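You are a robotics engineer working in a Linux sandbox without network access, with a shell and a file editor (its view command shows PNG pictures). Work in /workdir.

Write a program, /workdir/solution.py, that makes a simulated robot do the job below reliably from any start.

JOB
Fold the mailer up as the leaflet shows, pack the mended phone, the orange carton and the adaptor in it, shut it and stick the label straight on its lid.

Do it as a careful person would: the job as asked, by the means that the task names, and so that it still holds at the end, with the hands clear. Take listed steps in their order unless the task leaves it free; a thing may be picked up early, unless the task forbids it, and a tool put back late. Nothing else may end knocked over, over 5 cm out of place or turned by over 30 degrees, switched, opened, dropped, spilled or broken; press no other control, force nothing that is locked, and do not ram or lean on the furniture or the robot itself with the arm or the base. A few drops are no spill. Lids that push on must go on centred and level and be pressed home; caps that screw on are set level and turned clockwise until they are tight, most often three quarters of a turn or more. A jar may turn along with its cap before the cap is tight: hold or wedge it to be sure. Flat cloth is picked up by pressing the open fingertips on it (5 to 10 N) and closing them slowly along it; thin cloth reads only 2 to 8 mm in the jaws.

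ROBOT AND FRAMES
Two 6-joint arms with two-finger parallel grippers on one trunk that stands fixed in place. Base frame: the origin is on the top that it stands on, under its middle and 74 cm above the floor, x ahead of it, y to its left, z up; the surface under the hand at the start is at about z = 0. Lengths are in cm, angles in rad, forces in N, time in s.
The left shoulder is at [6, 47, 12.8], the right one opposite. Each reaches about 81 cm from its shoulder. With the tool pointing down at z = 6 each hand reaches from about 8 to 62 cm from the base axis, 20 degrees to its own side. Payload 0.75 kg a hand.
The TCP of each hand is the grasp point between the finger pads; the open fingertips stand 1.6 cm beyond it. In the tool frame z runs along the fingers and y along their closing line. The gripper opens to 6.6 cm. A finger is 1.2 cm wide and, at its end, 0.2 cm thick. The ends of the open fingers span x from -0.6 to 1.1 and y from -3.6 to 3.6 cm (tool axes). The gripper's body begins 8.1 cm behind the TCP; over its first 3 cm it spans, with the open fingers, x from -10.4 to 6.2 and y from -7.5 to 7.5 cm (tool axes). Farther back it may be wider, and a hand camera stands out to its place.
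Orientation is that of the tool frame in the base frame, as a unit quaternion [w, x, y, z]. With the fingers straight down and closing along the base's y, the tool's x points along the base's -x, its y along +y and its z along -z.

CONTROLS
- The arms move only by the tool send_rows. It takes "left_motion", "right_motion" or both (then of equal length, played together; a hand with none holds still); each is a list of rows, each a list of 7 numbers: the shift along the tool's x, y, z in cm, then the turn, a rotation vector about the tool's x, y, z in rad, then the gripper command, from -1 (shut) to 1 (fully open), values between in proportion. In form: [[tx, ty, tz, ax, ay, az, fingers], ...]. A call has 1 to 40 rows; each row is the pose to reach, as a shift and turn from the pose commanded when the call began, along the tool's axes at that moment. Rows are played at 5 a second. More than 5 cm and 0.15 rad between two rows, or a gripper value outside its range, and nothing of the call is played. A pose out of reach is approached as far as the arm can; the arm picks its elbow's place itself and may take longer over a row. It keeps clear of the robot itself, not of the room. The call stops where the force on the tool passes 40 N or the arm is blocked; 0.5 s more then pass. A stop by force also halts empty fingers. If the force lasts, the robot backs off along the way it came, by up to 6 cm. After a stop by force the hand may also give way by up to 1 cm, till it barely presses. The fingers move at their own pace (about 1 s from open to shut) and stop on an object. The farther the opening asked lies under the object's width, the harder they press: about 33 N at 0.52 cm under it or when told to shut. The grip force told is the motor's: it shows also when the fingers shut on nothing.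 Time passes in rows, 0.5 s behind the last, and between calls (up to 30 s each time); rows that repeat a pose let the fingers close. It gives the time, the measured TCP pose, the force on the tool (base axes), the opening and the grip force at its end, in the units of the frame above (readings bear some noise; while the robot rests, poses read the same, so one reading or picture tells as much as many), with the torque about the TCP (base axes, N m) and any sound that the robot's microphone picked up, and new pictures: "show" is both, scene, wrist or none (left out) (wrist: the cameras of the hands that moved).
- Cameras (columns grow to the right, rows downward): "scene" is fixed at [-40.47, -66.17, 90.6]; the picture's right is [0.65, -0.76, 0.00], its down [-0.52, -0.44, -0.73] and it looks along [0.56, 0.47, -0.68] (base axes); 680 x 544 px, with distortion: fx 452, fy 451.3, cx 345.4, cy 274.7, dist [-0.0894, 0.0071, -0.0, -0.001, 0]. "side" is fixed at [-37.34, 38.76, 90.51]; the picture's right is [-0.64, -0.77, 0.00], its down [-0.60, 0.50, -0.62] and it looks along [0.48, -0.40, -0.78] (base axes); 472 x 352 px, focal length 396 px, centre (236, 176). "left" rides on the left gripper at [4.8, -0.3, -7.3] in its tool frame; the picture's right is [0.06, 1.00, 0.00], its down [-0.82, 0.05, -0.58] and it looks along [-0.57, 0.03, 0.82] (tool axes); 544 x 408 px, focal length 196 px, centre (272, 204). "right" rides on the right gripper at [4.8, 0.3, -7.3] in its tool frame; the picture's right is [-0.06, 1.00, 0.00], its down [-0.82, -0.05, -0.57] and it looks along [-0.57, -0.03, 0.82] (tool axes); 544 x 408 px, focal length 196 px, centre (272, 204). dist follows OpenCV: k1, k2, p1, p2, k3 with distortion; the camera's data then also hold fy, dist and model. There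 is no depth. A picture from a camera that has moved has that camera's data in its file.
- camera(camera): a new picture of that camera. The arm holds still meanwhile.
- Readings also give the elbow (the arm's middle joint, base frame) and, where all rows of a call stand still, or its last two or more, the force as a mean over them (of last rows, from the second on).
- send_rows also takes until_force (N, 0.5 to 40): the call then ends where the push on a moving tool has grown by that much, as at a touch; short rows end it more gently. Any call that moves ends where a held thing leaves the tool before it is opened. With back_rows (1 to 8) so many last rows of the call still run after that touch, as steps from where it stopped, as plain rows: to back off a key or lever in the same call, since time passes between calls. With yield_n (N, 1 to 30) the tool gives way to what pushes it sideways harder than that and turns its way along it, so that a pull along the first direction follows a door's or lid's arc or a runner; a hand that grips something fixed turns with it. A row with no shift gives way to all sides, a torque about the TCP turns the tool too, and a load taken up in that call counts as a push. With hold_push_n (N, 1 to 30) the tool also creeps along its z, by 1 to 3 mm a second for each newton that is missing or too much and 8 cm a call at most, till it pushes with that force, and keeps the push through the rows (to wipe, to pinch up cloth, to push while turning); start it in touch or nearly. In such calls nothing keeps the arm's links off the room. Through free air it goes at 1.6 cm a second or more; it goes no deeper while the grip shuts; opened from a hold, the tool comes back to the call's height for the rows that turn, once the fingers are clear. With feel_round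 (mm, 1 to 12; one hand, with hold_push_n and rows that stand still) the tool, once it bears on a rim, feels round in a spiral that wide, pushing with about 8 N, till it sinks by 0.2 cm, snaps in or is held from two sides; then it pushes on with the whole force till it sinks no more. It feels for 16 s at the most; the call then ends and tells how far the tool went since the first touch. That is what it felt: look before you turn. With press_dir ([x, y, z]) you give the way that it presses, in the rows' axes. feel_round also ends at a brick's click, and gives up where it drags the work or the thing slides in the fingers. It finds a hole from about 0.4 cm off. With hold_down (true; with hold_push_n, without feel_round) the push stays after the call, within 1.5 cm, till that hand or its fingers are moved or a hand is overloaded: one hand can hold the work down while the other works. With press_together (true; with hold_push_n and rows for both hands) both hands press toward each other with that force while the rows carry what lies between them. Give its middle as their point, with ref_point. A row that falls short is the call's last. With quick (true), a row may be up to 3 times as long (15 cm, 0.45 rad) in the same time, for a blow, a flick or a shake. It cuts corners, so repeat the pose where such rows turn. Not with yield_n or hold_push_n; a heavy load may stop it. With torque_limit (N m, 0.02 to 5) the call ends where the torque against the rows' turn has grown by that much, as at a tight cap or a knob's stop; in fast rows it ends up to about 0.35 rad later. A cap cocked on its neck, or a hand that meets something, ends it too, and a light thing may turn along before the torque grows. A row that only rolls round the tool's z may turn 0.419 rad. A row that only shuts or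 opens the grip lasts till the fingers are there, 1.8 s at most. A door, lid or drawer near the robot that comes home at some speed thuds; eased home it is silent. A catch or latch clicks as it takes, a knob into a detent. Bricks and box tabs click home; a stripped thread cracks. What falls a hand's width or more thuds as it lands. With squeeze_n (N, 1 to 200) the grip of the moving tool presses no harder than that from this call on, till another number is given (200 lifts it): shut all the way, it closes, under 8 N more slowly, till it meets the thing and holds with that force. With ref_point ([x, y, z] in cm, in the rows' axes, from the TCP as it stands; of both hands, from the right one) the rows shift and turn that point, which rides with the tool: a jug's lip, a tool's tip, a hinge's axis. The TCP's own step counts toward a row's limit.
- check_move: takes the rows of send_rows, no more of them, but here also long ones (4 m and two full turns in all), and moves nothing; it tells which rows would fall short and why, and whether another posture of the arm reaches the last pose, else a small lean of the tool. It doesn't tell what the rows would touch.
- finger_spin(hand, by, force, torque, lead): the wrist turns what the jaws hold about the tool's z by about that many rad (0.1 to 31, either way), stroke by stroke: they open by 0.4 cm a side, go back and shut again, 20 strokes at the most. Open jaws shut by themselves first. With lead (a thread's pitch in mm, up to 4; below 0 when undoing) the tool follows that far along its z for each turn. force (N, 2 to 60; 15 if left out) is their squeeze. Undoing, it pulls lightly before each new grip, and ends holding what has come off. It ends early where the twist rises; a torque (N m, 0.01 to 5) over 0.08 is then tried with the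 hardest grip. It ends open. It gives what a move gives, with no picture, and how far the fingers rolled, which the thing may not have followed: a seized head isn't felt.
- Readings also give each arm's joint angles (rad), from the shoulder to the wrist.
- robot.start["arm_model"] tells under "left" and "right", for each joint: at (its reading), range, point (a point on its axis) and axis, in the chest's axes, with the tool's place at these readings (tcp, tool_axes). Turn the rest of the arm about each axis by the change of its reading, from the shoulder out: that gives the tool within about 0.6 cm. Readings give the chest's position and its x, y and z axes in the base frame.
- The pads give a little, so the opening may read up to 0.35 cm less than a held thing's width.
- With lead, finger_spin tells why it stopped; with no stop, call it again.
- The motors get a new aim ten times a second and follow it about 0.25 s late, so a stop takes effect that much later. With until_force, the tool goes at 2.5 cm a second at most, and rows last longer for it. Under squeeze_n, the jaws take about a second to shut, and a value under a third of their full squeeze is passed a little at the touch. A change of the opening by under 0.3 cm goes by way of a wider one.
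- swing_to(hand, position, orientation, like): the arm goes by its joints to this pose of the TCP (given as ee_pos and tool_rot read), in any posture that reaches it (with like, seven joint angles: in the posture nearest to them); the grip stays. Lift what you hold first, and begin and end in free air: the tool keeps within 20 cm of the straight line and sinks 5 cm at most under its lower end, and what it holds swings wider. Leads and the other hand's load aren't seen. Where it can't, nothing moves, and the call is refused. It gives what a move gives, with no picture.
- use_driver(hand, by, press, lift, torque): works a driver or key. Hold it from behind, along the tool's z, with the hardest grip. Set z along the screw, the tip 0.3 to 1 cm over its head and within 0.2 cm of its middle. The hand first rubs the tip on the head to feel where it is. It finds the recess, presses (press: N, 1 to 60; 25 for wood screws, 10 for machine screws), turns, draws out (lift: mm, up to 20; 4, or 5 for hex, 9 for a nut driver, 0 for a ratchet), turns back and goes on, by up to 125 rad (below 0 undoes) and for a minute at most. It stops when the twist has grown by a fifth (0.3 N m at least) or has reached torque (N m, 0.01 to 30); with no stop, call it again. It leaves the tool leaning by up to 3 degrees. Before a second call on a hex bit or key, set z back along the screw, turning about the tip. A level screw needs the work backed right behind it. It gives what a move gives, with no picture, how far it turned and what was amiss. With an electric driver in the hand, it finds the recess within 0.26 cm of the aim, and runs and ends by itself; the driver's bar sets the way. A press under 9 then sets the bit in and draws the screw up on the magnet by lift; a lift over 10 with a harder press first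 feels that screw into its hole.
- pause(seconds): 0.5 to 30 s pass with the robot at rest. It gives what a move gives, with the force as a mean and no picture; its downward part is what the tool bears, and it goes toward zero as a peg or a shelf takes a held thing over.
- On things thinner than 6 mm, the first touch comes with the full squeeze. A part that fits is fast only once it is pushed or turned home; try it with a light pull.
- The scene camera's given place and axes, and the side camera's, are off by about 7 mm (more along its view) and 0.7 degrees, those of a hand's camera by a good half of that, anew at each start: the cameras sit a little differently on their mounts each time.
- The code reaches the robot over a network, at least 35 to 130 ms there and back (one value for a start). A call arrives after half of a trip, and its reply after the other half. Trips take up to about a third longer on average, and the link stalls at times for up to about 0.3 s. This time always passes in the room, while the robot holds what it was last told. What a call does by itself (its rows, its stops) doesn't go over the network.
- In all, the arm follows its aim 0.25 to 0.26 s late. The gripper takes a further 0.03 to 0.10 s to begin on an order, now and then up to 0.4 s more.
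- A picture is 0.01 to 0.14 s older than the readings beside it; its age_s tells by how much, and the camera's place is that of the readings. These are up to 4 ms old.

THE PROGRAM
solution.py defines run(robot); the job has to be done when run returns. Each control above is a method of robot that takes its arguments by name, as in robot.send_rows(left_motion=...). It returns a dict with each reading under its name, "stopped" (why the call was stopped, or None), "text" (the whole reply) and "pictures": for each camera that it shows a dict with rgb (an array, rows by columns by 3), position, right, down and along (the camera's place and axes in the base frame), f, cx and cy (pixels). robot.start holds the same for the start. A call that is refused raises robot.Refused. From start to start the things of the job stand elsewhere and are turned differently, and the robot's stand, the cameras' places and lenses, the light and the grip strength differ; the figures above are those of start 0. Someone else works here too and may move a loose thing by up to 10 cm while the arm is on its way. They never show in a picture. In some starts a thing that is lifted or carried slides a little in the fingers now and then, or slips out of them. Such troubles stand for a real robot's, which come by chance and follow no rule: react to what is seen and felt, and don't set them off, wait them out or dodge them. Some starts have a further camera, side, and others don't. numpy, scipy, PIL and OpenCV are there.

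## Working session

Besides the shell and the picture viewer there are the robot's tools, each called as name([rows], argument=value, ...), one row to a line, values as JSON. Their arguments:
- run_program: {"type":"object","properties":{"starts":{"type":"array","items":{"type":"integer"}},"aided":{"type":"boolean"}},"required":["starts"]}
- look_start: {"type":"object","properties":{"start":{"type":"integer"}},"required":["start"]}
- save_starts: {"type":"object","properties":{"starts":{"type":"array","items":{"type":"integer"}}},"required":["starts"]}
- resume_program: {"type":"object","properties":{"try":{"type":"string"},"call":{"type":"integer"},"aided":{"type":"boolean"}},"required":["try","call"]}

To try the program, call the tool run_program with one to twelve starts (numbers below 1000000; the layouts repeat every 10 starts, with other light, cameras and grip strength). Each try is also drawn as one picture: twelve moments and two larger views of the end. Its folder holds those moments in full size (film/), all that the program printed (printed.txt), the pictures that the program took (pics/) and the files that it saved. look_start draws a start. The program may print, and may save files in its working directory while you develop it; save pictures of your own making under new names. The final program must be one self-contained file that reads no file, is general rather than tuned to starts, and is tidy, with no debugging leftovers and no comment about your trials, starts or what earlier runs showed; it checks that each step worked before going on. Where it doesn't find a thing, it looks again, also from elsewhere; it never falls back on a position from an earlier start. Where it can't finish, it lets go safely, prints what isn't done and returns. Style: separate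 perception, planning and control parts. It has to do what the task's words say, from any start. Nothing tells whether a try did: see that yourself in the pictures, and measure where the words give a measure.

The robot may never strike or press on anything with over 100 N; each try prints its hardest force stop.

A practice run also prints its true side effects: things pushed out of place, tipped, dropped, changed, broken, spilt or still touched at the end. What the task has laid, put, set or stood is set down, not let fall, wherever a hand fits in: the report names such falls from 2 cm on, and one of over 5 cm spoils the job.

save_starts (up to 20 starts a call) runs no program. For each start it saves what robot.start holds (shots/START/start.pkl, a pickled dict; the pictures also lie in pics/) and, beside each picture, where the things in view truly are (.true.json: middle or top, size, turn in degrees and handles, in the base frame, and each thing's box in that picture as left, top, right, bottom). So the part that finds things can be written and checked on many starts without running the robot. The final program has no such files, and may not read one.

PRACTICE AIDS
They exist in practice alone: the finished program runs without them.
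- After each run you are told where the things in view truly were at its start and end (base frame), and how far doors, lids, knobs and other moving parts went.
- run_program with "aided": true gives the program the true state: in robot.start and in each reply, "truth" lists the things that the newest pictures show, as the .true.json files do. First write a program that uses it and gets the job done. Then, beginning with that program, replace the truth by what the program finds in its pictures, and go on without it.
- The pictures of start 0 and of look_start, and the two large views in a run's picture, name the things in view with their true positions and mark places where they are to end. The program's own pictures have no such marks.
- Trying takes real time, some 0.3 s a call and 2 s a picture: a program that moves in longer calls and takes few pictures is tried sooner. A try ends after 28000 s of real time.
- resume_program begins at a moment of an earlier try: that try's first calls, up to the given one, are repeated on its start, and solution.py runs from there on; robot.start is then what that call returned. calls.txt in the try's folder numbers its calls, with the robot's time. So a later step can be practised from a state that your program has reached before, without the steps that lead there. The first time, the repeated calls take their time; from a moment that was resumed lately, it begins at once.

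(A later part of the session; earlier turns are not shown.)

run_program(starts=[124,129,122,123,126,127], aided=true)

```text
start 124: the program ran to its end; ended at 779 s after 557 calls; force stops 0; side effects: none; picture: runs/111_start124/film.png
truly, at the start (base frame, cm): mailer middle [17.5, -6.2, 0.2], turned -90.0 degrees; mended phone middle [5.6, 23.2, 0.8], turned -80.0 degrees; mailer inside top [17.9, -6.2, 0.3], turned -90.0 degrees; orange carton middle [15.2, 32.7, 0.8], turned -48.0 degrees; adaptor middle [33.2, 15.6, 1.1], turned -78.0 degrees; label middle [29.4, -33.5, 7.5], turned -90.0 degrees; mailer lid middle [36.8, -6.2, 0.2], turned to -0.0 degrees (shut 90.0, open 0.0); mailer back wall middle [27.3, -6.2, 0.2], turned to -0.0 degrees (shut 90.0, open 0.0); mailer right lid wing middle [36.8, -18.0, 0.2], turned to 0.0 degrees (shut 90.0, open 0.0); mailer tuck flap middle [46.0, -6.2, 0.2], turned to -0.0 degrees (shut 90.0, open 0.0); mailer right back ear middle [27.1, -18.9, 0.2], turned to 0.0 degrees (shut 90.0, open 0.0); mailer left lid wing middle [36.8, 5.7, 0.2], turned to 0.0 degrees (shut 90.0, open 0.0); mailer left back ear middle [27.1, 6.6, 0.2], turned to 0.0 degrees (shut 90.0, open 0.0); mailer left inner wall middle [17.6, 15.5, 0.2], turned to 0.0 degrees (shut 90.0, open 0.0); mailer left wall top middle [17.6, 11.6, 0.2], turned to 0.0 degrees (shut 90.0, open 0.0); mailer left outer wall middle [17.6, 7.7, 0.2], turned to 0.0 degrees (shut 90.0, open 0.0)
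truly, at the end (base frame, cm): mailer middle [27.6, 1.9, 0.2], turned -90.0 degrees; mended phone middle [30.7, 3.5, 1.1], turned 0.0 degrees; mailer inside top [28.0, 1.9, 0.3], turned -90.0 degrees; orange carton middle [15.2, 32.7, 0.8], turned -48.0 degrees; adaptor middle [37.0, 39.7, 1.1], turned -104.0 degrees; label middle [29.4, -33.5, 7.5], turned -90.0 degrees; mailer left lid wing middle [32.6, 10.9, 13.5], turned to 94.9 degrees (shut 90.0, open 0.0); label feeder middle [33.2, -33.4, 3.8], turned -90.0 degrees; mailer left wall top middle [27.6, 12.0, 7.3], turned to 86.1 degrees (shut 90.0, open 0.0); mailer right lid wing middle [32.6, -7.3, 13.5], turned to 89.5 degrees (shut 90.0, open 0.0); mailer tuck flap middle [33.5, 1.9, 21.2], turned to 55.0 degrees (shut 90.0, open 0.0); mailer left outer wall middle [27.6, 12.3, 3.7], turned to 89.6 degrees (shut 90.0, open 0.0); mailer left front ear middle [24.0, 11.9, 3.7], turned to 89.5 degrees (shut 90.0, open 0.0); mailer left inner wall middle [27.6, 11.6, 3.8], turned to 93.3 degrees (shut 90.0, open 0.0); mailer right wall top middle [27.6, -8.1, 7.3], turned to 88.4 degrees (shut 90.0, open 0.0); mailer lid middle [35.2, 1.9, 13.2], turned to -1.1 degrees (shut 90.0, open 0.0)
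truly, parts that move: mailer lid turns from 90 (shut) to 0 (open) degrees: -0 at the start, -12.5 to 0.4 on the way, -1.1 at the end; mailer back wall turns from 90 (shut) to 0 (open) degrees: -0 at the start, -0 to 138.5 on the way, 84.2 at the end; mailer right lid wing turns from 90 (shut) to 0 (open) degrees: 0 at the start, 0 to 172 on the way, 89.5 at the end; mailer tuck flap turns from 90 (shut) to 0 (open) degrees: -0 at the start, -0 to 108.7 on the way, 55 at the end; mailer right back ear turns from 90 (shut) to 0 (open) degrees: 0 at the start, -101.9 to 166.7 on the way, 89.5 at the end; mailer left lid wing turns from 90 (shut) to 0 (open) degrees: 0 at the start, 0 to 172 on the way, 94.9 at the end; mailer left back ear turns from 90 (shut) to 0 (open) degrees: 0 at the start, -7.3 to 165.4 on the way, 89.5 at the end; mailer left inner wall turns from 90 (shut) to 0 (open) degrees: 0 at the start, 0 to 109.7 on the way, 93.3 at the end
bring the mailer to its place for the walls: the adaptor is not in the fingers, which closed to 0.0 cm.
lift the front edge: not yet as it should be.
pack the carton: the carton is not in the fingers, which closed to 0.0 cm.
pack the carton: the carton is not in the fingers, which closed to 0.0 cm.
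pack the carton: the carton is not in the fingers, which closed to 0.0 cm.
pack the carton: the carton is not in the fingers, which closed to 0.0 cm.
GIVEN UP 4 tries did not do it
mended phone [2.9 1.4 1.1] 0 0 [0.3, 1.9]; orange carton [-12.5  30.6   0.8] -48 0 [0.0, 1.6]; adaptor [ 9.3 37.6  1.1] 76 0 [0.0, 2.1]; label [  1.5 -35.6   7.5] 90 0 [7.4, 7.6];

start 129: the program ran to its end; ended at 566 s after 417 calls; force stops 2, the hardest at 48 N; side effects: none; picture: runs/111_start129/film.png
truly, at the start (base frame, cm): mailer middle [24.7, -4.0, 0.2], turned -118.0 degrees; mended phone middle [6.5, 25.7, 0.8], turned -79.0 degrees; mailer inside top [25.0, -4.2, 0.3], turned -118.0 degrees; orange carton middle [30.3, 26.9, 0.8], turned -83.0 degrees; adaptor middle [19.7, 19.6, 1.1], turned -99.0 degrees; label middle [26.3, -40.2, 7.5], turned -63.0 degrees; mailer back wall middle [33.3, -8.5, 0.2], turned to -0.0 degrees (shut 90.0, open 0.0); mailer left inner wall middle [34.8, 15.1, 0.2], turned to 0.0 degrees (shut 90.0, open 0.0); mailer lid middle [41.7, -13.0, 0.2], turned to -0.0 degrees (shut 90.0, open 0.0); mailer left back ear middle [39.1, 2.8, 0.2], turned to 0.0 degrees (shut 90.0, open 0.0); mailer left wall top middle [33.0, 11.8, 0.2], turned to 0.0 degrees (shut 90.0, open 0.0); mailer left lid wing middle [47.3, -2.5, 0.2], turned to 0.0 degrees (shut 90.0, open 0.0); mailer left outer wall middle [31.2, 8.3, 0.2], turned to 0.0 degrees (shut 90.0, open 0.0); mailer right back ear middle [27.2, -19.7, 0.2], turned to 0.0 degrees (shut 90.0, open 0.0); mailer right lid wing middle [36.2, -23.5, 0.2], turned to 0.0 degrees (shut 90.0, open 0.0); mailer left front ear middle [22.2, 11.8, 0.2], turned to -0.0 degrees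 (shut 90.0, open 0.0)
truly, at the end (base frame, cm): mailer middle [22.2, 5.7, 0.2], turned -97.0 degrees; mended phone middle [6.5, 25.7, 0.8], turned -79.0 degrees; mailer inside top [22.6, 5.7, 0.3], turned -97.0 degrees; orange carton middle [30.3, 26.9, 0.8], turned -83.0 degrees; adaptor middle [31.0, 35.6, 1.1], turned -114.0 degrees; label middle [26.3, -40.2, 7.5], turned -63.0 degrees; mailer left lid wing middle [30.9, 16.6, 13.2], turned to 6.5 degrees (shut 90.0, open 0.0); mailer left wall top middle [23.4, 15.7, 7.3], turned to 82.7 degrees (shut 90.0, open 0.0); label feeder middle [29.7, -38.5, 3.8], turned -63.0 degrees; mailer tuck flap middle [30.9, 4.7, 22.3], turned to -0.0 degrees (shut 90.0, open 0.0); mailer right lid wing middle [28.3, -7.0, 13.2], turned to -1.2 degrees (shut 90.0, open 0.0); mailer left outer wall middle [23.5, 16.0, 3.7], turned to 89.6 degrees (shut 90.0, open 0.0); mailer left back ear middle [27.1, 15.2, 3.8], turned to 89.5 degrees (shut 90.0, open 0.0); mailer left inner wall middle [23.4, 15.3, 3.8], turned to 96.7 degrees (shut 90.0, open 0.0); mailer lid middle [29.7, 4.8, 13.2], turned to -1.4 degrees (shut 90.0, open 0.0); mailer right wall top middle [20.9, -4.2, 7.3], turned to 87.4 degrees (shut 90.0, open 0.0)
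truly, parts that move: mailer back wall turns from 90 (shut) to 0 (open) degrees: -0 at the start, -0 to 138.4 on the way, 84.3 at the end; mailer left inner wall turns from 90 (shut) to 0 (open) degrees: 0 at the start, -0.2 to 109.8 on the way, 96.7 at the end; mailer lid turns from 90 (shut) to 0 (open) degrees: -0 at the start, -13.8 to 0.2 on the way, -1.4 at the end; mailer left back ear turns from 90 (shut) to 0 (open) degrees: 0 at the start, -6.9 to 166.4 on the way, 89.5 at the end; mailer left wall top turns from 90 (shut) to 0 (open) degrees: 0 at the start, -0.2 to 91.5 on the way, 82.7 at the end; mailer left lid wing turns from 90 (shut) to 0 (open) degrees: 0 at the start, 0 to 7.1 on the way, 6.5 at the end; mailer left outer wall turns from 90 (shut) to 0 (open) degrees: 0 at the start, -1 to 90.4 on the way, 89.6 at the end; mailer right back ear turns from 90 (shut) to 0 (open) degrees: 0 at the start, -100.9 to 167 on the way, 89.5 at the end
roll the right side over: a move ended early: stopped in row 3 (right hand): the force on the tool passed its limit at 46 N (the readings are from after the stop); the commanded pose is now the measured one.
roll the right side over: not yet as it should be.
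roll the right side over: a move ended early: stopped in row 3 (right hand): the force on the tool passed its limit at 48 N (the readings are from after the stop); the commanded pose is now the measured one.
roll the right side over: not yet as it should be.
GIVEN UP 4 tries did not do it
mended phone [-17.9  18.    0.8] -72 0 [0.0, 1.6]; orange carton [ 5.6 22.3  0.8] -76 0 [0.0, 1.6]; adaptor [ 5.1 31.   1.1] 73 0 [0.0, 2.1]; label [ 10.2 -44.8   7.5] -56 0 [7.4, 7.6];

start 122: the program ran to its end; ended at 752 s after 543 calls; force stops 0; side effects: none; picture: runs/111_start122/film.png
truly, at the start (base frame, cm): mailer middle [19.9, -4.8, 0.2], turned -102.0 degrees; mended phone middle [6.2, 21.9, 0.8], turned -108.0 degrees; mailer inside top [20.3, -4.9, 0.3], turned -102.0 degrees; orange carton middle [6.2, 33.3, 0.8], turned -110.0 degrees; adaptor middle [27.7, 23.9, 1.1], turned -108.0 degrees; label middle [24.0, -46.6, 7.5], turned -78.0 degrees; mailer back wall middle [29.4, -6.9, 0.2], turned to -0.0 degrees (shut 90.0, open 0.0); mailer left inner wall middle [24.6, 16.3, 0.2], turned to 0.0 degrees (shut 90.0, open 0.0); mailer left wall top middle [23.7, 12.5, 0.2], turned to 0.0 degrees (shut 90.0, open 0.0); mailer left back ear middle [32.0, 5.6, 0.2], turned to 0.0 degrees (shut 90.0, open 0.0); mailer lid middle [38.7, -8.9, 0.2], turned to -0.0 degrees (shut 90.0, open 0.0); mailer right back ear middle [26.6, -19.3, 0.2], turned to 0.0 degrees (shut 90.0, open 0.0); mailer left outer wall middle [22.9, 8.7, 0.2], turned to 0.0 degrees (shut 90.0, open 0.0); mailer left lid wing middle [41.3, 2.6, 0.2], turned to 0.0 degrees (shut 90.0, open 0.0); mailer right lid wing middle [36.2, -20.5, 0.2], turned to 0.0 degrees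 (shut 90.0, open 0.0); mailer right outer wall middle [17.0, -18.4, 0.2], turned to 0.0 degrees (shut 90.0, open 0.0)
truly, at the end (base frame, cm): mailer middle [27.9, 2.0, 0.2], turned -90.0 degrees; label middle [28.3, 2.1, 7.2], turned -90.0 degrees; mailer left wall top middle [27.9, 12.1, 7.3], turned to 84.5 degrees (shut 90.0, open 0.0); label feeder middle [27.7, -45.8, 3.8], turned -78.0 degrees; mailer left outer wall middle [27.9, 12.4, 3.7], turned to 89.6 degrees (shut 90.0, open 0.0); mailer left lid wing middle [28.0, 11.0, 4.4], turned to 96.0 degrees (shut 90.0, open 0.0); mailer left inner wall middle [27.9, 11.7, 3.8], turned to 94.9 degrees (shut 90.0, open 0.0); mailer right wall top middle [28.0, -8.0, 7.3], turned to 84.3 degrees (shut 90.0, open 0.0); mailer right outer wall middle [28.0, -8.3, 3.7], turned to 89.6 degrees (shut 90.0, open 0.0); mailer right front ear middle [24.2, -8.0, 3.8], turned to 89.5 degrees (shut 90.0, open 0.0); mailer right inner wall middle [28.0, -7.6, 3.8], turned to 95.1 degrees (shut 90.0, open 0.0); mailer lid middle [28.0, 2.0, 7.0], turned to 91.1 degrees (shut 90.0, open 0.0); leaflet middle [49.4, -51.1, 13.3], turned -83.0 degrees; mailer tuck flap middle [22.0, 2.0, 3.6], turned to 88.4 degrees (shut 90.0, open 0.0); mailer front wall middle [21.4, 2.0, 3.7], turned to 84.0 degrees (shut 90.0, open 0.0); mailer back wall middle [34.0, 2.1, 3.7], turned to 91.1 degrees (shut 90.0, open 0.0)
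truly, parts that move: mailer back wall turns from 90 (shut) to 0 (open) degrees: -0 at the start, -0 to 138.4 on the way, 91.1 at the end; mailer left inner wall turns from 90 (shut) to 0 (open) degrees: 0 at the start, -0.1 to 109.6 on the way, 94.9 at the end; mailer left wall top turns from 90 (shut) to 0 (open) degrees: 0 at the start, -0.1 to 91.7 on the way, 84.5 at the end; mailer left back ear turns from 90 (shut) to 0 (open) degrees: 0 at the start, -7 to 166.4 on the way, 89.7 at the end; mailer lid turns from 90 (shut) to 0 (open) degrees: -0 at the start, -13.6 to 91.2 on the way, 91.1 at the end; mailer right back ear turns from 90 (shut) to 0 (open) degrees: 0 at the start, -101.6 to 168.9 on the way, 89.7 at the end; mailer left outer wall turns from 90 (shut) to 0 (open) degrees: 0 at the start, 0 to 90.4 on the way, 89.6 at the end; mailer left lid wing turns from 90 (shut) to 0 (open) degrees: 0 at the start, -2 to 172 on the way, 96 at the end
END call 537
mended phone [3.9 0.8 1.1] 0 0 [0.3, 1.9]; orange carton [-1.6  3.8  1.1] 0 0 [0.3, 1.9]; adaptor [-1.4 -5.2  1.4] 0 0 [0.3, 2.4]; label [ 0.7 -0.1  7.2] 90 2 [7.0, 7.4];

start 123: the program ran to its end; ended at 559 s after 400 calls; force stops 0; side effects: none; picture: runs/111_start123/film.png
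truly, at the start (base frame, cm): mailer middle [16.6, -5.7, 0.2], turned -101.0 degrees; mended phone middle [4.4, 19.4, 0.8], turned -62.0 degrees; mailer inside top [17.0, -5.8, 0.3], turned -101.0 degrees; orange carton middle [26.3, 31.7, 0.8], turned -95.0 degrees; adaptor middle [20.0, 24.0, 1.1], turned -110.0 degrees; label middle [26.4, -45.7, 7.5], turned -69.0 degrees; mailer lid middle [35.5, -9.5, 0.2], turned to -0.0 degrees (shut 90.0, open 0.0); mailer back wall middle [26.2, -7.6, 0.2], turned to -0.0 degrees (shut 90.0, open 0.0); mailer left lid wing middle [37.9, 2.1, 0.2], turned to 0.0 degrees (shut 90.0, open 0.0); mailer tuck flap middle [44.5, -11.3, 0.2], turned to -0.0 degrees (shut 90.0, open 0.0); mailer right lid wing middle [33.2, -21.1, 0.2], turned to 0.0 degrees (shut 90.0, open 0.0); mailer left back ear middle [28.5, 4.9, 0.2], turned to 0.0 degrees (shut 90.0, open 0.0); mailer right back ear middle [23.5, -20.1, 0.2], turned to 0.0 degrees (shut 90.0, open 0.0); mailer left outer wall middle [19.4, 7.9, 0.2], turned to 0.0 degrees (shut 90.0, open 0.0); mailer left inner wall middle [20.9, 15.5, 0.2], turned to 0.0 degrees (shut 90.0, open 0.0); mailer right outer wall middle [13.9, -19.3, 0.2], turned to 0.0 degrees (shut 90.0, open 0.0)
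truly, at the end (base frame, cm): mailer middle [22.6, 6.0, 0.2], turned -91.0 degrees; mended phone middle [4.4, 19.4, 0.8], turned -62.0 degrees; mailer inside top [23.0, 5.9, 0.3], turned -91.0 degrees; orange carton middle [26.3, 31.7, 0.8], turned -95.0 degrees; adaptor middle [34.8, 37.9, 1.1], turned -108.0 degrees; label middle [26.4, -45.7, 7.5], turned -69.0 degrees; mailer left lid wing middle [30.1, 17.6, 13.2], turned to 6.8 degrees (shut 90.0, open 0.0); mailer tuck flap middle [31.1, 5.8, 22.3], turned to 0.0 degrees (shut 90.0, open 0.0); mailer left wall top middle [22.8, 16.0, 7.3], turned to 87.3 degrees (shut 90.0, open 0.0); mailer right lid wing middle [29.9, -6.1, 13.2], turned to 0.1 degrees (shut 90.0, open 0.0); mailer left outer wall middle [22.9, 16.3, 3.7], turned to 89.6 degrees (shut 90.0, open 0.0); mailer left inner wall middle [22.8, 15.6, 3.8], turned to 92.2 degrees (shut 90.0, open 0.0); mailer lid middle [30.1, 5.8, 13.2], turned to -0.2 degrees (shut 90.0, open 0.0); label feeder middle [30.0, -44.4, 3.8], turned -69.0 degrees; mailer left front ear middle [19.2, 16.0, 3.7], turned to 89.5 degrees (shut 90.0, open 0.0); mailer right inner wall middle [22.1, -15.7, 0.2], turned to -0.1 degrees (shut 90.0, open 0.0)
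truly, parts that move: mailer lid turns from 90 (shut) to 0 (open) degrees: -0 at the start, -12.6 to 0.2 on the way, -0.2 at the end; mailer back wall turns from 90 (shut) to 0 (open) degrees: -0 at the start, -0 to 138.1 on the way, 84.2 at the end; mailer left lid wing turns from 90 (shut) to 0 (open) degrees: 0 at the start, 0 to 7.3 on the way, 6.8 at the end; mailer tuck flap turns from 90 (shut) to 0 (open) degrees: -0 at the start, -0 to -0 on the way, 0 at the end; mailer right lid wing turns from 90 (shut) to 0 (open) degrees: 0 at the start, 0 to 0.2 on the way, 0.1 at the end; mailer left back ear turns from 90 (shut) to 0 (open) degrees: 0 at the start, -6.3 to 166.5 on the way, 89.5 at the end; mailer right back ear turns from 90 (shut) to 0 (open) degrees: 0 at the start, -101.3 to 167.6 on the way, 93.3 at the end; mailer left outer wall turns from 90 (shut) to 0 (open) degrees: 0 at the start, 0 to 90.4 on the way, 89.6 at the end
lift the front edge: not yet as it should be.
turn the right front ear in: not yet as it should be.
turn the right front ear in: not yet as it should be.
turn the right front ear in: not yet as it should be.
turn the right front ear in: not yet as it should be.
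GIVEN UP 4 tries did not do it
mended phone [-18.7  13.1   0.8] -60 0 [0.0, 1.6]; orange carton [ 2.9 26.   0.8] 87 0 [0.0, 1.6]; adaptor [11.2 32.4  1.1] 74 0 [0.0, 2.1]; label [  5.  -51.4   7.5] -67 0 [7.4, 7.6];

start 126: the program ran to its end; ended at 838 s after 604 calls; force stops 1, the hardest at 47 N; side effects: none; picture: runs/111_start126/film.png
truly, at the start (base frame, cm): mailer middle [20.8, -0.5, 0.2], turned -53.0 degrees; mended phone middle [2.7, 24.6, 0.8], turned -94.0 degrees; mailer inside top [21.1, -0.3, 0.3], turned -53.0 degrees; orange carton middle [20.5, 35.6, 0.8], turned -48.0 degrees; adaptor middle [17.8, 23.4, 1.1], turned -104.0 degrees; label middle [27.7, -48.2, 7.5], turned -124.0 degrees; mailer right back ear middle [36.1, -5.0, 0.2], turned to 0.0 degrees (shut 90.0, open 0.0); mailer right outer wall middle [29.1, -11.7, 0.2], turned to 0.0 degrees (shut 90.0, open 0.0); mailer back wall middle [28.6, 5.3, 0.2], turned to -0.0 degrees (shut 90.0, open 0.0); mailer right wall top middle [31.4, -14.8, 0.2], turned to 0.0 degrees (shut 90.0, open 0.0); mailer right front ear middle [20.7, -16.5, 0.2], turned to -0.0 degrees (shut 90.0, open 0.0); mailer right inner wall middle [33.7, -17.9, 0.2], turned to 0.0 degrees (shut 90.0, open 0.0); mailer front wall middle [13.0, -6.3, 0.2], turned to 0.0 degrees (shut 90.0, open 0.0); mailer right lid wing middle [43.3, 1.5, 0.2], turned to 0.0 degrees (shut 90.0, open 0.0); mailer lid middle [36.2, 11.0, 0.2], turned to -0.0 degrees (shut 90.0, open 0.0); mailer left back ear middle [20.8, 15.4, 0.2], turned to 0.0 degrees (shut 90.0, open 0.0)
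truly, at the end (base frame, cm): mailer middle [27.4, 2.3, 0.2], turned -89.0 degrees; label middle [27.7, 2.3, 7.2], turned -90.0 degrees; mailer left wall top middle [27.3, 12.3, 7.3], turned to 81.1 degrees (shut 90.0, open 0.0); mailer left outer wall middle [27.3, 12.6, 3.7], turned to 89.7 degrees (shut 90.0, open 0.0); mailer left front ear middle [23.5, 12.2, 3.9], turned to 89.6 degrees (shut 90.0, open 0.0); mailer left lid wing middle [27.4, 11.2, 4.4], turned to 94.5 degrees (shut 90.0, open 0.0); mailer left inner wall middle [27.3, 11.9, 3.9], turned to 98.3 degrees (shut 90.0, open 0.0); mailer right wall top middle [27.5, -7.8, 7.3], turned to 80.7 degrees (shut 90.0, open 0.0); label feeder middle [30.9, -50.3, 3.8], turned -124.0 degrees; mailer right outer wall middle [27.5, -8.1, 3.7], turned to 89.7 degrees (shut 90.0, open 0.0); mailer right front ear middle [23.7, -7.8, 3.9], turned to 89.5 degrees (shut 90.0, open 0.0); mailer right inner wall middle [27.5, -7.4, 3.9], turned to 98.7 degrees (shut 90.0, open 0.0); mailer lid middle [27.4, 2.3, 7.0], turned to 91.1 degrees (shut 90.0, open 0.0); leaflet middle [51.3, -46.6, 13.3], turned -87.0 degrees; mailer tuck flap middle [21.5, 2.2, 3.6], turned to 88.4 degrees (shut 90.0, open 0.0); mailer front wall middle [20.9, 2.2, 3.7], turned to 83.7 degrees (shut 90.0, open 0.0)
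truly, parts that move: mailer right back ear turns from 90 (shut) to 0 (open) degrees: 0 at the start, -101.6 to 167.7 on the way, 89.5 at the end; mailer right outer wall turns from 90 (shut) to 0 (open) degrees: 0 at the start, -1.4 to 90.5 on the way, 89.7 at the end; mailer back wall turns from 90 (shut) to 0 (open) degrees: -0 at the start, -0 to 138.3 on the way, 91.1 at the end; mailer right wall top turns from 90 (shut) to 0 (open) degrees: 0 at the start, -1.4 to 87.9 on the way, 80.7 at the end; mailer right front ear turns from 90 (shut) to 0 (open) degrees: -0 at the start, -6.5 to 168.1 on the way, 89.5 at the end; mailer right inner wall turns from 90 (shut) to 0 (open) degrees: 0 at the start, -1.1 to 109.2 on the way, 98.7 at the end; mailer front wall turns from 90 (shut) to 0 (open) degrees: 0 at the start, -0.8 to 141.1 on the way, 83.7 at the end; mailer right lid wing turns from 90 (shut) to 0 (open) degrees: 0 at the start, 0 to 165.7 on the way, 90 at the end
lift the front edge: not yet as it should be.
pack the carton: a move ended early: stopped in row 6 (left hand): the force on the tool passed its limit at 47 N (the readings are from after the stop); the commanded pose is now the measured one.
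END call 598
mended phone [3.3 0.8 1.1] 0 0 [0.3, 1.9]; orange carton [-2.3  3.9  1.1] 0 0 [0.3, 1.9]; adaptor [-2.  -5.2  1.4] 1 0 [0.3, 2.4]; label [-0.  -0.1  7.2] 90 2 [7.0, 7.4];

start 127: the program ran to its end; ended at 703 s after 545 calls; force stops 0; side effects: none; picture: runs/111_start127/film.png
truly, at the start (base frame, cm): mailer middle [16.4, -10.8, 0.2], turned -92.0 degrees; mended phone middle [5.5, 20.3, 0.8], turned -87.0 degrees; mailer inside top [16.8, -10.8, 0.3], turned -92.0 degrees; orange carton middle [19.4, 35.7, 0.8], turned -118.0 degrees; adaptor middle [18.6, 23.0, 1.1], turned -79.0 degrees; label middle [24.1, -40.2, 9.0], turned -82.0 degrees; mailer lid middle [35.6, -11.3, 0.2], turned to 0.0 degrees (shut 90.0, open 0.0); mailer back wall middle [26.1, -11.1, 0.2], turned to 0.0 degrees (shut 90.0, open 0.0); mailer right lid wing middle [35.3, -23.2, 0.2], turned to 0.0 degrees (shut 90.0, open 0.0); mailer tuck flap middle [44.8, -11.6, 0.2], turned to 0.0 degrees (shut 90.0, open 0.0); mailer left lid wing middle [36.0, 0.5, 0.2], turned to 0.0 degrees (shut 90.0, open 0.0); mailer right back ear middle [25.6, -23.8, 0.2], turned to 0.0 degrees (shut 90.0, open 0.0); mailer left back ear middle [26.3, 1.7, 0.2], turned to 0.0 degrees (shut 90.0, open 0.0); mailer left inner wall middle [17.0, 10.8, 0.2], turned to 0.0 degrees (shut 90.0, open 0.0); mailer left wall top middle [16.9, 7.0, 0.2], turned to 0.0 degrees (shut 90.0, open 0.0); mailer left outer wall middle [16.7, 3.1, 0.2], turned to 0.0 degrees (shut 90.0, open 0.0)
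truly, at the end (base frame, cm): mailer middle [28.2, 2.0, 0.2], turned -91.0 degrees; mended phone middle [31.9, 3.1, 1.1], turned -1.0 degrees; mailer inside top [28.6, 2.0, 0.3], turned -91.0 degrees; orange carton middle [26.2, 6.2, 1.1], turned 178.0 degrees; adaptor middle [26.4, -3.1, 1.4], turned 179.0 degrees; label middle [24.1, -40.2, 9.0], turned -82.0 degrees; mailer left lid wing middle [33.2, 10.9, 13.5], turned to 94.5 degrees (shut 90.0, open 0.0); label feeder middle [27.4, -39.9, 3.8], turned -82.0 degrees; mailer left wall top middle [28.4, 12.0, 7.3], turned to 84.7 degrees (shut 90.0, open 0.0); mailer right lid wing middle [33.0, -7.3, 13.5], turned to 89.6 degrees (shut 90.0, open 0.0); mailer tuck flap middle [34.0, 1.9, 21.2], turned to 54.6 degrees (shut 90.0, open 0.0); mailer left outer wall middle [28.4, 12.3, 3.7], turned to 89.6 degrees (shut 90.0, open 0.0); mailer right wall top middle [28.1, -8.0, 7.3], turned to 87.1 degrees (shut 90.0, open 0.0); mailer left inner wall middle [28.4, 11.6, 3.8], turned to 94.7 degrees (shut 90.0, open 0.0); mailer right outer wall middle [28.1, -8.4, 3.7], turned to 89.6 degrees (shut 90.0, open 0.0); mailer lid middle [35.7, 1.9, 13.2], turned to -0.1 degrees (shut 90.0, open 0.0)
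truly, parts that move: mailer lid turns from 90 (shut) to 0 (open) degrees: 0 at the start, -14 to 0.5 on the way, -0.1 at the end; mailer back wall turns from 90 (shut) to 0 (open) degrees: 0 at the start, 0 to 138.7 on the way, 84.1 at the end; mailer right lid wing turns from 90 (shut) to 0 (open) degrees: 0 at the start, 0 to 170.6 on the way, 89.6 at the end; mailer tuck flap turns from 90 (shut) to 0 (open) degrees: 0 at the start, -0.1 to 107.7 on the way, 54.6 at the end; mailer left lid wing turns from 90 (shut) to 0 (open) degrees: 0 at the start, 0 to 172 on the way, 94.5 at the end; mailer right back ear turns from 90 (shut) to 0 (open) degrees: 0 at the start, -100.7 to 167.4 on the way, 89.6 at the end; mailer left back ear turns from 90 (shut) to 0 (open) degrees: 0 at the start, -7.5 to 165.5 on the way, 89.5 at the end; mailer left inner wall turns from 90 (shut) to 0 (open) degrees: 0 at the start, -0.1 to 109.6 on the way, 94.7 at the end
bring the mailer to its place for the walls: a move ended early: stopped in row 2 (left hand): the held thing left the tool; the commanded pose is now the measured one.
pack the adaptor: not yet as it should be.
pack the adaptor: the left hand has no way to [27.   1.8  9.5].
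pack the adaptor: the left hand has no way to [27.   1.8  9.5].
pack the adaptor: the left hand has no way to [27.   1.8  9.5].
GIVEN UP 4 tries did not do it
mended phone [3.9 1.2 1.1] 0 0 [0.3, 1.9]; orange carton [-1.9  4.2  1.1] -1 0 [0.3, 1.9]; adaptor [-1.5 -5.1  1.4] 0 0 [0.3, 2.4]; label [ -3.1 -42.2   9. ] -81 0 [7.3, 10.6];
```

```bash
cd /workdir; grep -h "DEBUG lift\|^lift" runs/111*/log.txt; echo; sed -n 1,16p runs/111_start124/log.txt | cut -c1-170; grep -A22 "## 19" runs/111_start124/log.txt | cut -c1-170; echo; grep -A30 "## 13" runs/111_start129/log.txt | cut -c1-250
```

```text
   DEBUG lift -0.25 -0.11 [-5.46  9.4 ] [ 0.2  0.4 -7.1] 1 [-0.32 -0.02  0.  ]
   DEBUG lift -0.28 -0.16 [-8.32 15.33] [ -5.2 -10.5  -5.7] 53 [-0.32 -0.12  0.  ]
   DEBUG lift -0.31 -0.18 [-5.52  9.46] [-0.2  0.3 -5.9] 0 [ 0.1  -0.16  0.  ]
   DEBUG lift -0.29 -0.17 [-8.85 15.36] [ -3.2 -10.5  -5. ] 1 [ 0.1  -0.26  0.  ]
lift the front edge: not yet as it should be.
   DEBUG lift -0.31 -0.21 [-4.35  9.46] [-4.7  0.4 -5.5] 34 [-0.07 -0.11  0.  ]
   DEBUG lift -0.28 -0.3 [-8.48 15.26] [ -5.2 -11.2  -5.1] 53 [-0.03 -0.19  0.  ]
   DEBUG lift -0.22 -0.16 [-5.82  9.63] [ 1.1  1.3 -6.6] 0 [0.17 0.18 0.  ]
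   DEBUG lift -0.22 -0.15 [-8.83 15.45] [ -2.8 -11.3  -3.8] 1 [0.17 0.08 0.  ]
lift the front edge: not yet as it should be.
   DEBUG lift -0.17 -0.23 [-4.31  9.7 ] [-4.9  1.2 -5.4] 34 [0.09 0.14 0.  ]
   DEBUG lift -0.16 -0.28 [-8.51 15.58] [ -4.4 -10.4  -5.5] 54 [0.03 0.15 0.  ]
   DEBUG lift -0.24 -0.12 [-5.31  9.49] [ 0.   1.  -6.7] 0 [0.31 0.14 0.  ]
   DEBUG lift -0.24 -0.12 [-8.77 15.47] [-3.1 -9.8 -3.3] 1 [0.31 0.04 0.  ]
lift the front edge: not yet as it should be.
   DEBUG lift -0.26 -0.22 [-4.2   9.79] [-3.6 -0.1 -5. ] 34 [0.23 0.22 0.  ]
   DEBUG lift -0.23 -0.2 [-8.55 15.47] [ -4.7 -11.   -4.6] 54 [0.17 0.18 0.  ]
   DEBUG lift -0.2 -0.13 [-5.72  9.59] [ 1.1  1.  -7. ] 1 [-0.28  0.03  0.  ]
   DEBUG lift -0.17 -0.11 [-8.32 15.49] [ -6.  -11.5  -3.7] 52 [-0.42 -0.07  0.  ]
   DEBUG lift -0.05 -0.11 [-3.54  9.94] [-7.7 -0.9 -3.9] 31 [-0.36 -0.15  0.  ]
   DEBUG lift -0.07 -0.16 [-8.44 15.57] [ -5.7 -10.7  -6.3] 53 [-0.33 -0.15  0.  ]

## 0 find the mailer and the th c0 0s
   find_blank (array([17., -7.,  0.]), np.float64(0.0)) 2.5956252193238973
   label None  [1.01 0.43]
   label (array([ 29.7, -33.2,   7.5]), 1) ERR [0.34 0.3 ] 1 [2. 1.]
   phone (array([ 5.7, 23.3,  0.8]), 12) ERR [0.13 0.07] 2 [1.8  0.79]
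   carton (array([15.3, 32.8,  0.8]), 41) ERR [0.08 0.13] -1 [1.71 1.  ]
   adaptor (array([32.5, 15.5,  1. ]), 11) ERR [-0.72 -0.1 ] -1 [2.29 0.96]
## 1 bring the mailer to its pl c40 54s
   phone (array([ 5.8, 23.3,  0.8]), 11) ERR [0.23 0.14] 1 [0.87 1.  ]
   adaptor (array([32.4, 15.5,  1. ]), 12) ERR [-0.75 -0.06] 0 [0.87 1.  ]
bring the mailer to its place for the walls: the adaptor is not in the fingers, which closed to 0.0 cm.
  c64 [17.5 -6.2] 0 t0   [s3] ERR [0.21 0.28] 0.0 
   adaptor (array([40.9, 19.3,  1. ]), 23) ERR [-0.57 -0.11] 0 [0.83 1.  ]
   adaptor (array([40.8, 19.2,  1. ]), 24) ERR [-0.66 -0.17] 1 [0.84 1.  ]
  c82 [17.5 -6.2] 0 t0   [t2] ERR [0.22 0.3 ] -0.2 
  c90 [22.9 -1.1] 5 t0   [t2] ERR [0.2  0.21] -0.0 
## 19 pack the carton c495 682s
   carton (array([15.3, 32.8,  0.8]), 43) ERR [0.06 0.08] 1 [0.68 1.  ]
   carton (array([15.3, 32.8,  0.8]), 42) ERR [0.12 0.15] 0 [0.81 1.  ]
   >> call 500 left hand out of reach, approached as far as the arm can: row 4 (row 4: the arm would meet the robot's body; short by 1.0 cm and 0.0 rad)
pack the carton: the carton is not in the fingers, which closed to 0.0 cm.
  c512 [27.6  1.9] 0 t0   [s3] ERR [0.15 0.22] 0.2 
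   carton (array([15.3, 32.8,  0.8]), 42) ERR [0.12 0.12] 0 [0.79 1.  ]
   >> call 515 left hand out of reach, approached as far as the arm can: row 4 (row 4: the arm would meet the robot's body; short by 0.9 cm and 0.0 rad)
pack the carton: the carton is not in the fingers, which closed to 0.0 cm.
  c527 [27.6  1.9] 0 t0   [s3] ERR [0.18 0.21] 0.1 
   carton (array([15.3, 32.8,  0.8]), 42) ERR [0.11 0.14] 0 [0.81 1.  ]
   >> call 530 left hand out of reach, approached as far as the arm can: row 4 (row 4: the arm would meet the robot's body; short by 1.1 cm and 0.0 rad)
pack the carton: the carton is not in the fingers, which closed to 0.0 cm.
  c542 [27.6  1.9] 0 t0   [s3] ERR [0.18 0.21] 0.2 
   carton (array([15.3, 32.9,  0.8]), 42) ERR [0.13 0.19] -0 [0.81 1.  ]
   >> call 545 left hand out of reach, approached as far as the arm can: row 4 (row 4: the arm would meet the robot's body; short by 1.0 cm and 0.0 rad)
pack the carton: the carton is not in the fingers, which closed to 0.0 cm.
  c557 [27.6  1.9] 0 t0   [s3] ERR [0.17 0.21] 0.2 
GIVEN UP 4 tries did not do it
mended phone [2.9 1.4 1.1] 0 0 [0.3, 1.9]; orange carton [-12.5  30.6   0.8] -48 0 [0.0, 1.6]; adaptor [ 9.3 37.6  1.1] 76 0 [0.0, 2.1]; label [  1.5 -35.6   7.5] 90 0 [7

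## 13 roll the right side over c298 408s
  c309 [23.1  5.4] 0 t0 topR=3  [t10] ERR [-0.3  -0.16] -0.4 tuck+8
  c314 [23.1  5.4] 0 t0 outerR=3  [t10] ERR [-0.31 -0.12] -0.3 tuck+9
  c321 [23.   5.5] -1 t0 outerR=90 innerR=10 topR=46  [t10] ERR [-0.32 -0.08] 0.1 tuck+9
  c326 [23.3  5.8] 1 t0 backearR=89 innerR=58 topR=90  [t10] ERR [-0.46 -0.12] -0.9 backearR+5 tuck+9 innerR+5 topR-6
   >> call 332 heard: click, click | stopped in row 3 (right hand): the force on the tool passed its limit at 46 N (the readings are from after the stop); the commanded pose is now the measured one [[-0.4, -6.5, 19.8], [-3.4, -5.6, 30.5]] -> [[0.6, -
roll the right side over: a move ended early: stopped in row 3 (right hand): the force on the tool passed its limit at 46 N (the readings are from after the stop); the commanded pose is now the measured one.
  c340 [23.3  5.6] 0 t0 innerR=95 topR=84  [s10] ERR [-0.3  -0.08] -0.7 tuck+6 innerR-30
  c349 [22.8  5.7] -3 t0   [t10] ERR [-0.31 -0.11] -0.5 tuck+6 innerR-31
  c361 [22.7  5.6] -4 t0 innerR=91 topR=89  [t10] ERR [-0.27 -0.09] 0.1 tuck+6
roll the right side over: not yet as it should be.
   >> call 363 right hand out of reach, approached as far as the arm can: row 3 (row 3: the arm would meet the robot's body; short by 1.0 cm and 0.0 rad)
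  c369 [22.7  5.7] -4 t0   [s10] ERR [-0.3  -0.16] -0.1 backearR+5 tuck+7 topR-7
   >> call 377 stopped in row 3 (right hand): the force on the tool passed its limit at 48 N (the readings are from after the stop); the commanded pose is now the measured one [[2.0, -4.5, 11.9], [1.0, 2.7, 28.4]] -> [[-0.5, 1.6, -1.2], [-0.2, 1.5, -
roll the right side over: a move ended early: stopped in row 3 (right hand): the force on the tool passed its limit at 48 N (the readings are from after the stop); the commanded pose is now the measured one.
  c389 [22.4  5.6] -6 t0   [s10] ERR [-0.18 -0.14] 0.2 backearR+6 tuck+6
   >> call 400 right hand out of reach, approached as far as the arm can: row 1 (row 1: the arm would meet the robot's body; short by 0.6 cm and 0.017 rad)
  c406 [22.2  5.7] -7 t0   [t10] ERR [-0.31 -0.07] -0.1 backearR+6 tuck+6
roll the right side over: not yet as it should be.
   >> call 408 right hand out of reach, approached as far as the arm can: row 2 (row 2: the arm would meet the robot's body; short by 1.2 cm and 0.0 rad)
  c417 [22.2  5.7] -7 t0   [s10] ERR [-0.28 -0.19] -0.4 backearR+9 tuck+7
GIVEN UP 4 tries did not do it
mended phone [-17.9  18.    0.8] -72 0 [0.0, 1.6]; orange carton [ 5.6 22.3  0.8] -76 0 [0.0, 1.6]; adaptor [ 5.1 31.   1.1] 73 0 [0.0, 2.1]; label [ 10.2 -44.8   7.5] -56 0 [7.4, 7.6]; 
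```

```bash
cd /workdir && grep -A22 "## 11" runs/111_start123/log.txt | cut -c1-200; echo; grep -A14 "## 19" runs/111_start126/log.txt | cut -c1-280; echo;  grep -A16 "## 1 " runs/111_start127/log.txt | cut -c1-220; grep -A22 "## 20" runs/111_start127/log.txt | cut -c1-200; grep -h "held\|stuck" runs/111_start12[26]/log.txt
```

```text
## 11 turn the right back ear in c304 398s
  c314 [22.7  5.3] 0 t0 backearR=50  [t5] ERR [ 0.17 -0.07] -0.0 
  c323 [22.7  5.4] 0 t0 backearR=93  [t7] ERR [ 0.14 -0.17] 0.1 
## 12 turn the right front ear i c323 431s
  c333 [22.9  5.6] 1 t0 frontearR=93  [t6] ERR [ 0.06 -0.15] -0.3 frontearR-96
turn the right front ear in: not yet as it should be.
  c340 [22.9  5.6] 1 t0   [s6] ERR [ 0.07 -0.18] -0.4 frontearR-91
  c350 [22.8  5.7] 0 t0 frontearR=96  [t6] ERR [ 0.06 -0.09] 0.2 frontearR-99
turn the right front ear in: not yet as it should be.
  c357 [22.8  5.7] 0 t0   [s6] ERR [ 0.07 -0.11] 0.2 frontearR-93
  c367 [22.7  5.9] 0 t0   [t6] ERR [ 0.07 -0.16] -0.4 frontearR-101
turn the right front ear in: not yet as it should be.
  c377 [22.7  5.9] 0 t0   [s7] ERR [ 0.07 -0.15] -0.5 frontearR-101
  c390 [22.6  5.9] -1 t0   [t5] ERR [ 0.06 -0.07] -0.6 frontearR-98
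turn the right front ear in: not yet as it should be.
  c400 [22.6  6. ] -1 t0   [s7] ERR [ 0.14 -0.2 ] -0.5 frontearR-99
GIVEN UP 4 tries did not do it
mended phone [-18.7  13.1   0.8] -60 0 [0.0, 1.6]; orange carton [ 2.9 26.   0.8] 87 0 [0.0, 1.6]; adaptor [11.2 32.4  1.1] 74 0 [0.0, 2.1]; label [  5.  -51.4   7.5] -67 0 [7.4, 7.6]; 

## 19 pack the carton c462 624s
   carton (array([21.1, 35.7,  0.8]), 42) ERR [0.58 0.09] -0 [0.81 1.  ]
   >> call 465 stopped in row 6 (left hand): the force on the tool passed its limit at 47 N (the readings are from after the stop); the commanded pose is now the measured one [[6.4, -4.3, -1.5], [1.5, 1.2, -1.3]] -> [[-2.7, 0.4, 6.8], [1.8, 1.1, 1.5]]
pack the carton: a move ended early: stopped in row 6 (left hand): the force on the tool passed its limit at 47 N (the readings are from after the stop); the commanded pose is now the measured one.
  c477 [27.5  1.9] 0 t0   [s2] ERR [0.36 0.12] -0.3 
   carton (array([21. , 41.1,  0.8]), 36) ERR [0.57 0.27] -0 [0.78 0.89]
   carton (array([28.3, 46.1,  0.8]), 36) ERR [0.64 0.16] 0 [1.67 1.  ]
   carton (array([28.3, 46.1,  0.8]), 36) ERR [0.6  0.17] 0 [0.86 1.  ]
  c496 [27.5  1.9] 0 t0   [t2] ERR [0.29 0.04] -0.3 
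  c505 [27.5  2. ] 0 t0 front=85  [t2] ERR [0.22 0.01] 0.3 
   lies_in_box True [0.55]
## 20 pack the adaptor c505 688s
   adaptor (array([36.2, 42. ,  1. ]), 171) ERR [-0.21  0.25] -0 [0.91 1.  ]
  c515 [27.5  2. ] 0 t0   [t2] ERR [0.25 0.  ] 0.3 
  c524 [27.5  2. ] 0 t0   [t2] ERR [ 0.21 -0.01] 0.2 

## 1 bring the mailer to its pl c38 50s
   phone (array([ 5.5, 20.4,  0.8]), 2) ERR [0.01 0.08] -1 [0.89 1.  ]
   >> call 45 stopped in row 2 (left hand): the held thing left the tool; the commanded pose is now the measured one [[-7.1, 3.7, -1.8], [-0.1, -0.4, 0.2]] -> [[2.7, -0.5, 0.8], [-1.8, -2.7, -1.7]]
bring the mailer to its place for the walls: a move ended early: stopped in row 2 (left hand): the held thing left the tool; the commanded pose is now the measured one.
  c57 [ 16.4 -10.8] -2 t0   [s12] ERR [-0.38  0.05] 0.2 
   phone (array([31.6, 31.3,  0.8]), 147) ERR [-0.29 -0.14] -1 [1.4  0.75]
   adaptor (array([17.7, 22.8,  1. ]), 11) ERR [-0.94 -0.15] -0 [0.89 1.  ]
  c77 [ 16.4 -10.8] -2 t0   [t7] ERR [-0.31  0.07] 0.1 
  c85 [24.3 -4. ] 0 t0   [t11] ERR [-0.32  0.04] -0.0 
  c91 [24.3 -4. ] 0 t0   [t11] ERR [-0.32  0.07] -0.1 
  c99 [24.3 -4. ] 0 t0   [t11] ERR [-0.25  0.05] -0.0 
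## 2 lift the front edge c99 129s
  c108 [24.3 -3.9] 0 t0   [t7] ERR [-0.28  0.13] 0.2 
   DEBUG lift -0.2 -0.13 [-5.72  9.59] [ 1.1  1.  -7. ] 1 [-0.28  0.03  0.  ]
   DEBUG lift -0.17 -0.11 [-8.32 15.49] [ -6.  -11.5  -3.7] 52 [-0.42 -0.07  0.  ]
  c124 [24.33 -3.7 ] 0 t14 back=14 outerR=3 base=14  [t7] ERR [-0.26  0.15] -0.3 
## 3 crease the front wall c124 160s
## 20 pack the adaptor c473 620s
   adaptor (array([34.1, 39.9,  1. ]), 165) ERR [-0.86  0.13] -1 [0.87 1.  ]
  c483 [28.2  2. ] -1 t0   [t9] ERR [-0.25 -0.1 ] -0.3 
  c492 [28.2  2. ] -1 t0   [t9] ERR [-0.28 -0.1 ] -0.2 
   lies_in_box False [0.22]
pack the adaptor: not yet as it should be.
  c502 [28.2  2. ] -1 t0   [s12] ERR [-0.22 -0.04] -0.2 
  c507 [28.2  2. ] -1 t0   [t9] ERR [-0.27 -0.07] -0.3 
   lies_in_box False [0.2]
   adaptor None  [0.73 0.54]
   adaptor None  [0.73 0.55]
   adaptor (array([26.4, -2.8,  1. ]), 82) ERR [-0.   0.3] -7 [1.94 0.98]
pack the adaptor: the left hand has no way to [27.   1.8  9.5].
  c525 [28.2  2. ] -1 t0   [s12] ERR [-0.18 -0.03] -0.1 
pack the adaptor: the left hand has no way to [27.   1.8  9.5].
  c535 [28.2  2. ] -1 t0   [s11] ERR [-0.2  -0.04] -0.1 
pack the adaptor: the left hand has no way to [27.   1.8  9.5].
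  c545 [28.2  2. ] -1 t0   [s12] ERR [-0.21 -0.03] -0.1 
GIVEN UP 4 tries did not do it
mended phone [3.9 1.2 1.1] 0 0 [0.3, 1.9]; orange carton [-1.9  4.2  1.1] -1 0 [0.3, 1.9]; adaptor [-1.5 -5.1  1.4] 0 0 [0.3, 2.4]; label [ -3.1 -42.2   9. ] -81 0 [7.3, 10.6]; 
   held (np.float64(6.3), array([0.3, 0. , 0. ]), array([ 0., -1.,  0.])) TRUE (np.float64(6.5), array([0.4, 0. , 0. ])) 1.0
   locate_stuck_label (array([0.12, 0.06, 0.03]), np.float64(-0.8)) [1.]
   held (np.float64(6.2), array([-0.,  0.,  0.]), array([ 0., -1.,  0.])) TRUE (np.float64(5.8), array([0., 0., 0.])) 1.0
   locate_stuck_label (array([0.17, 0.11, 0.09]), np.float64(-0.5)) [1.]
```

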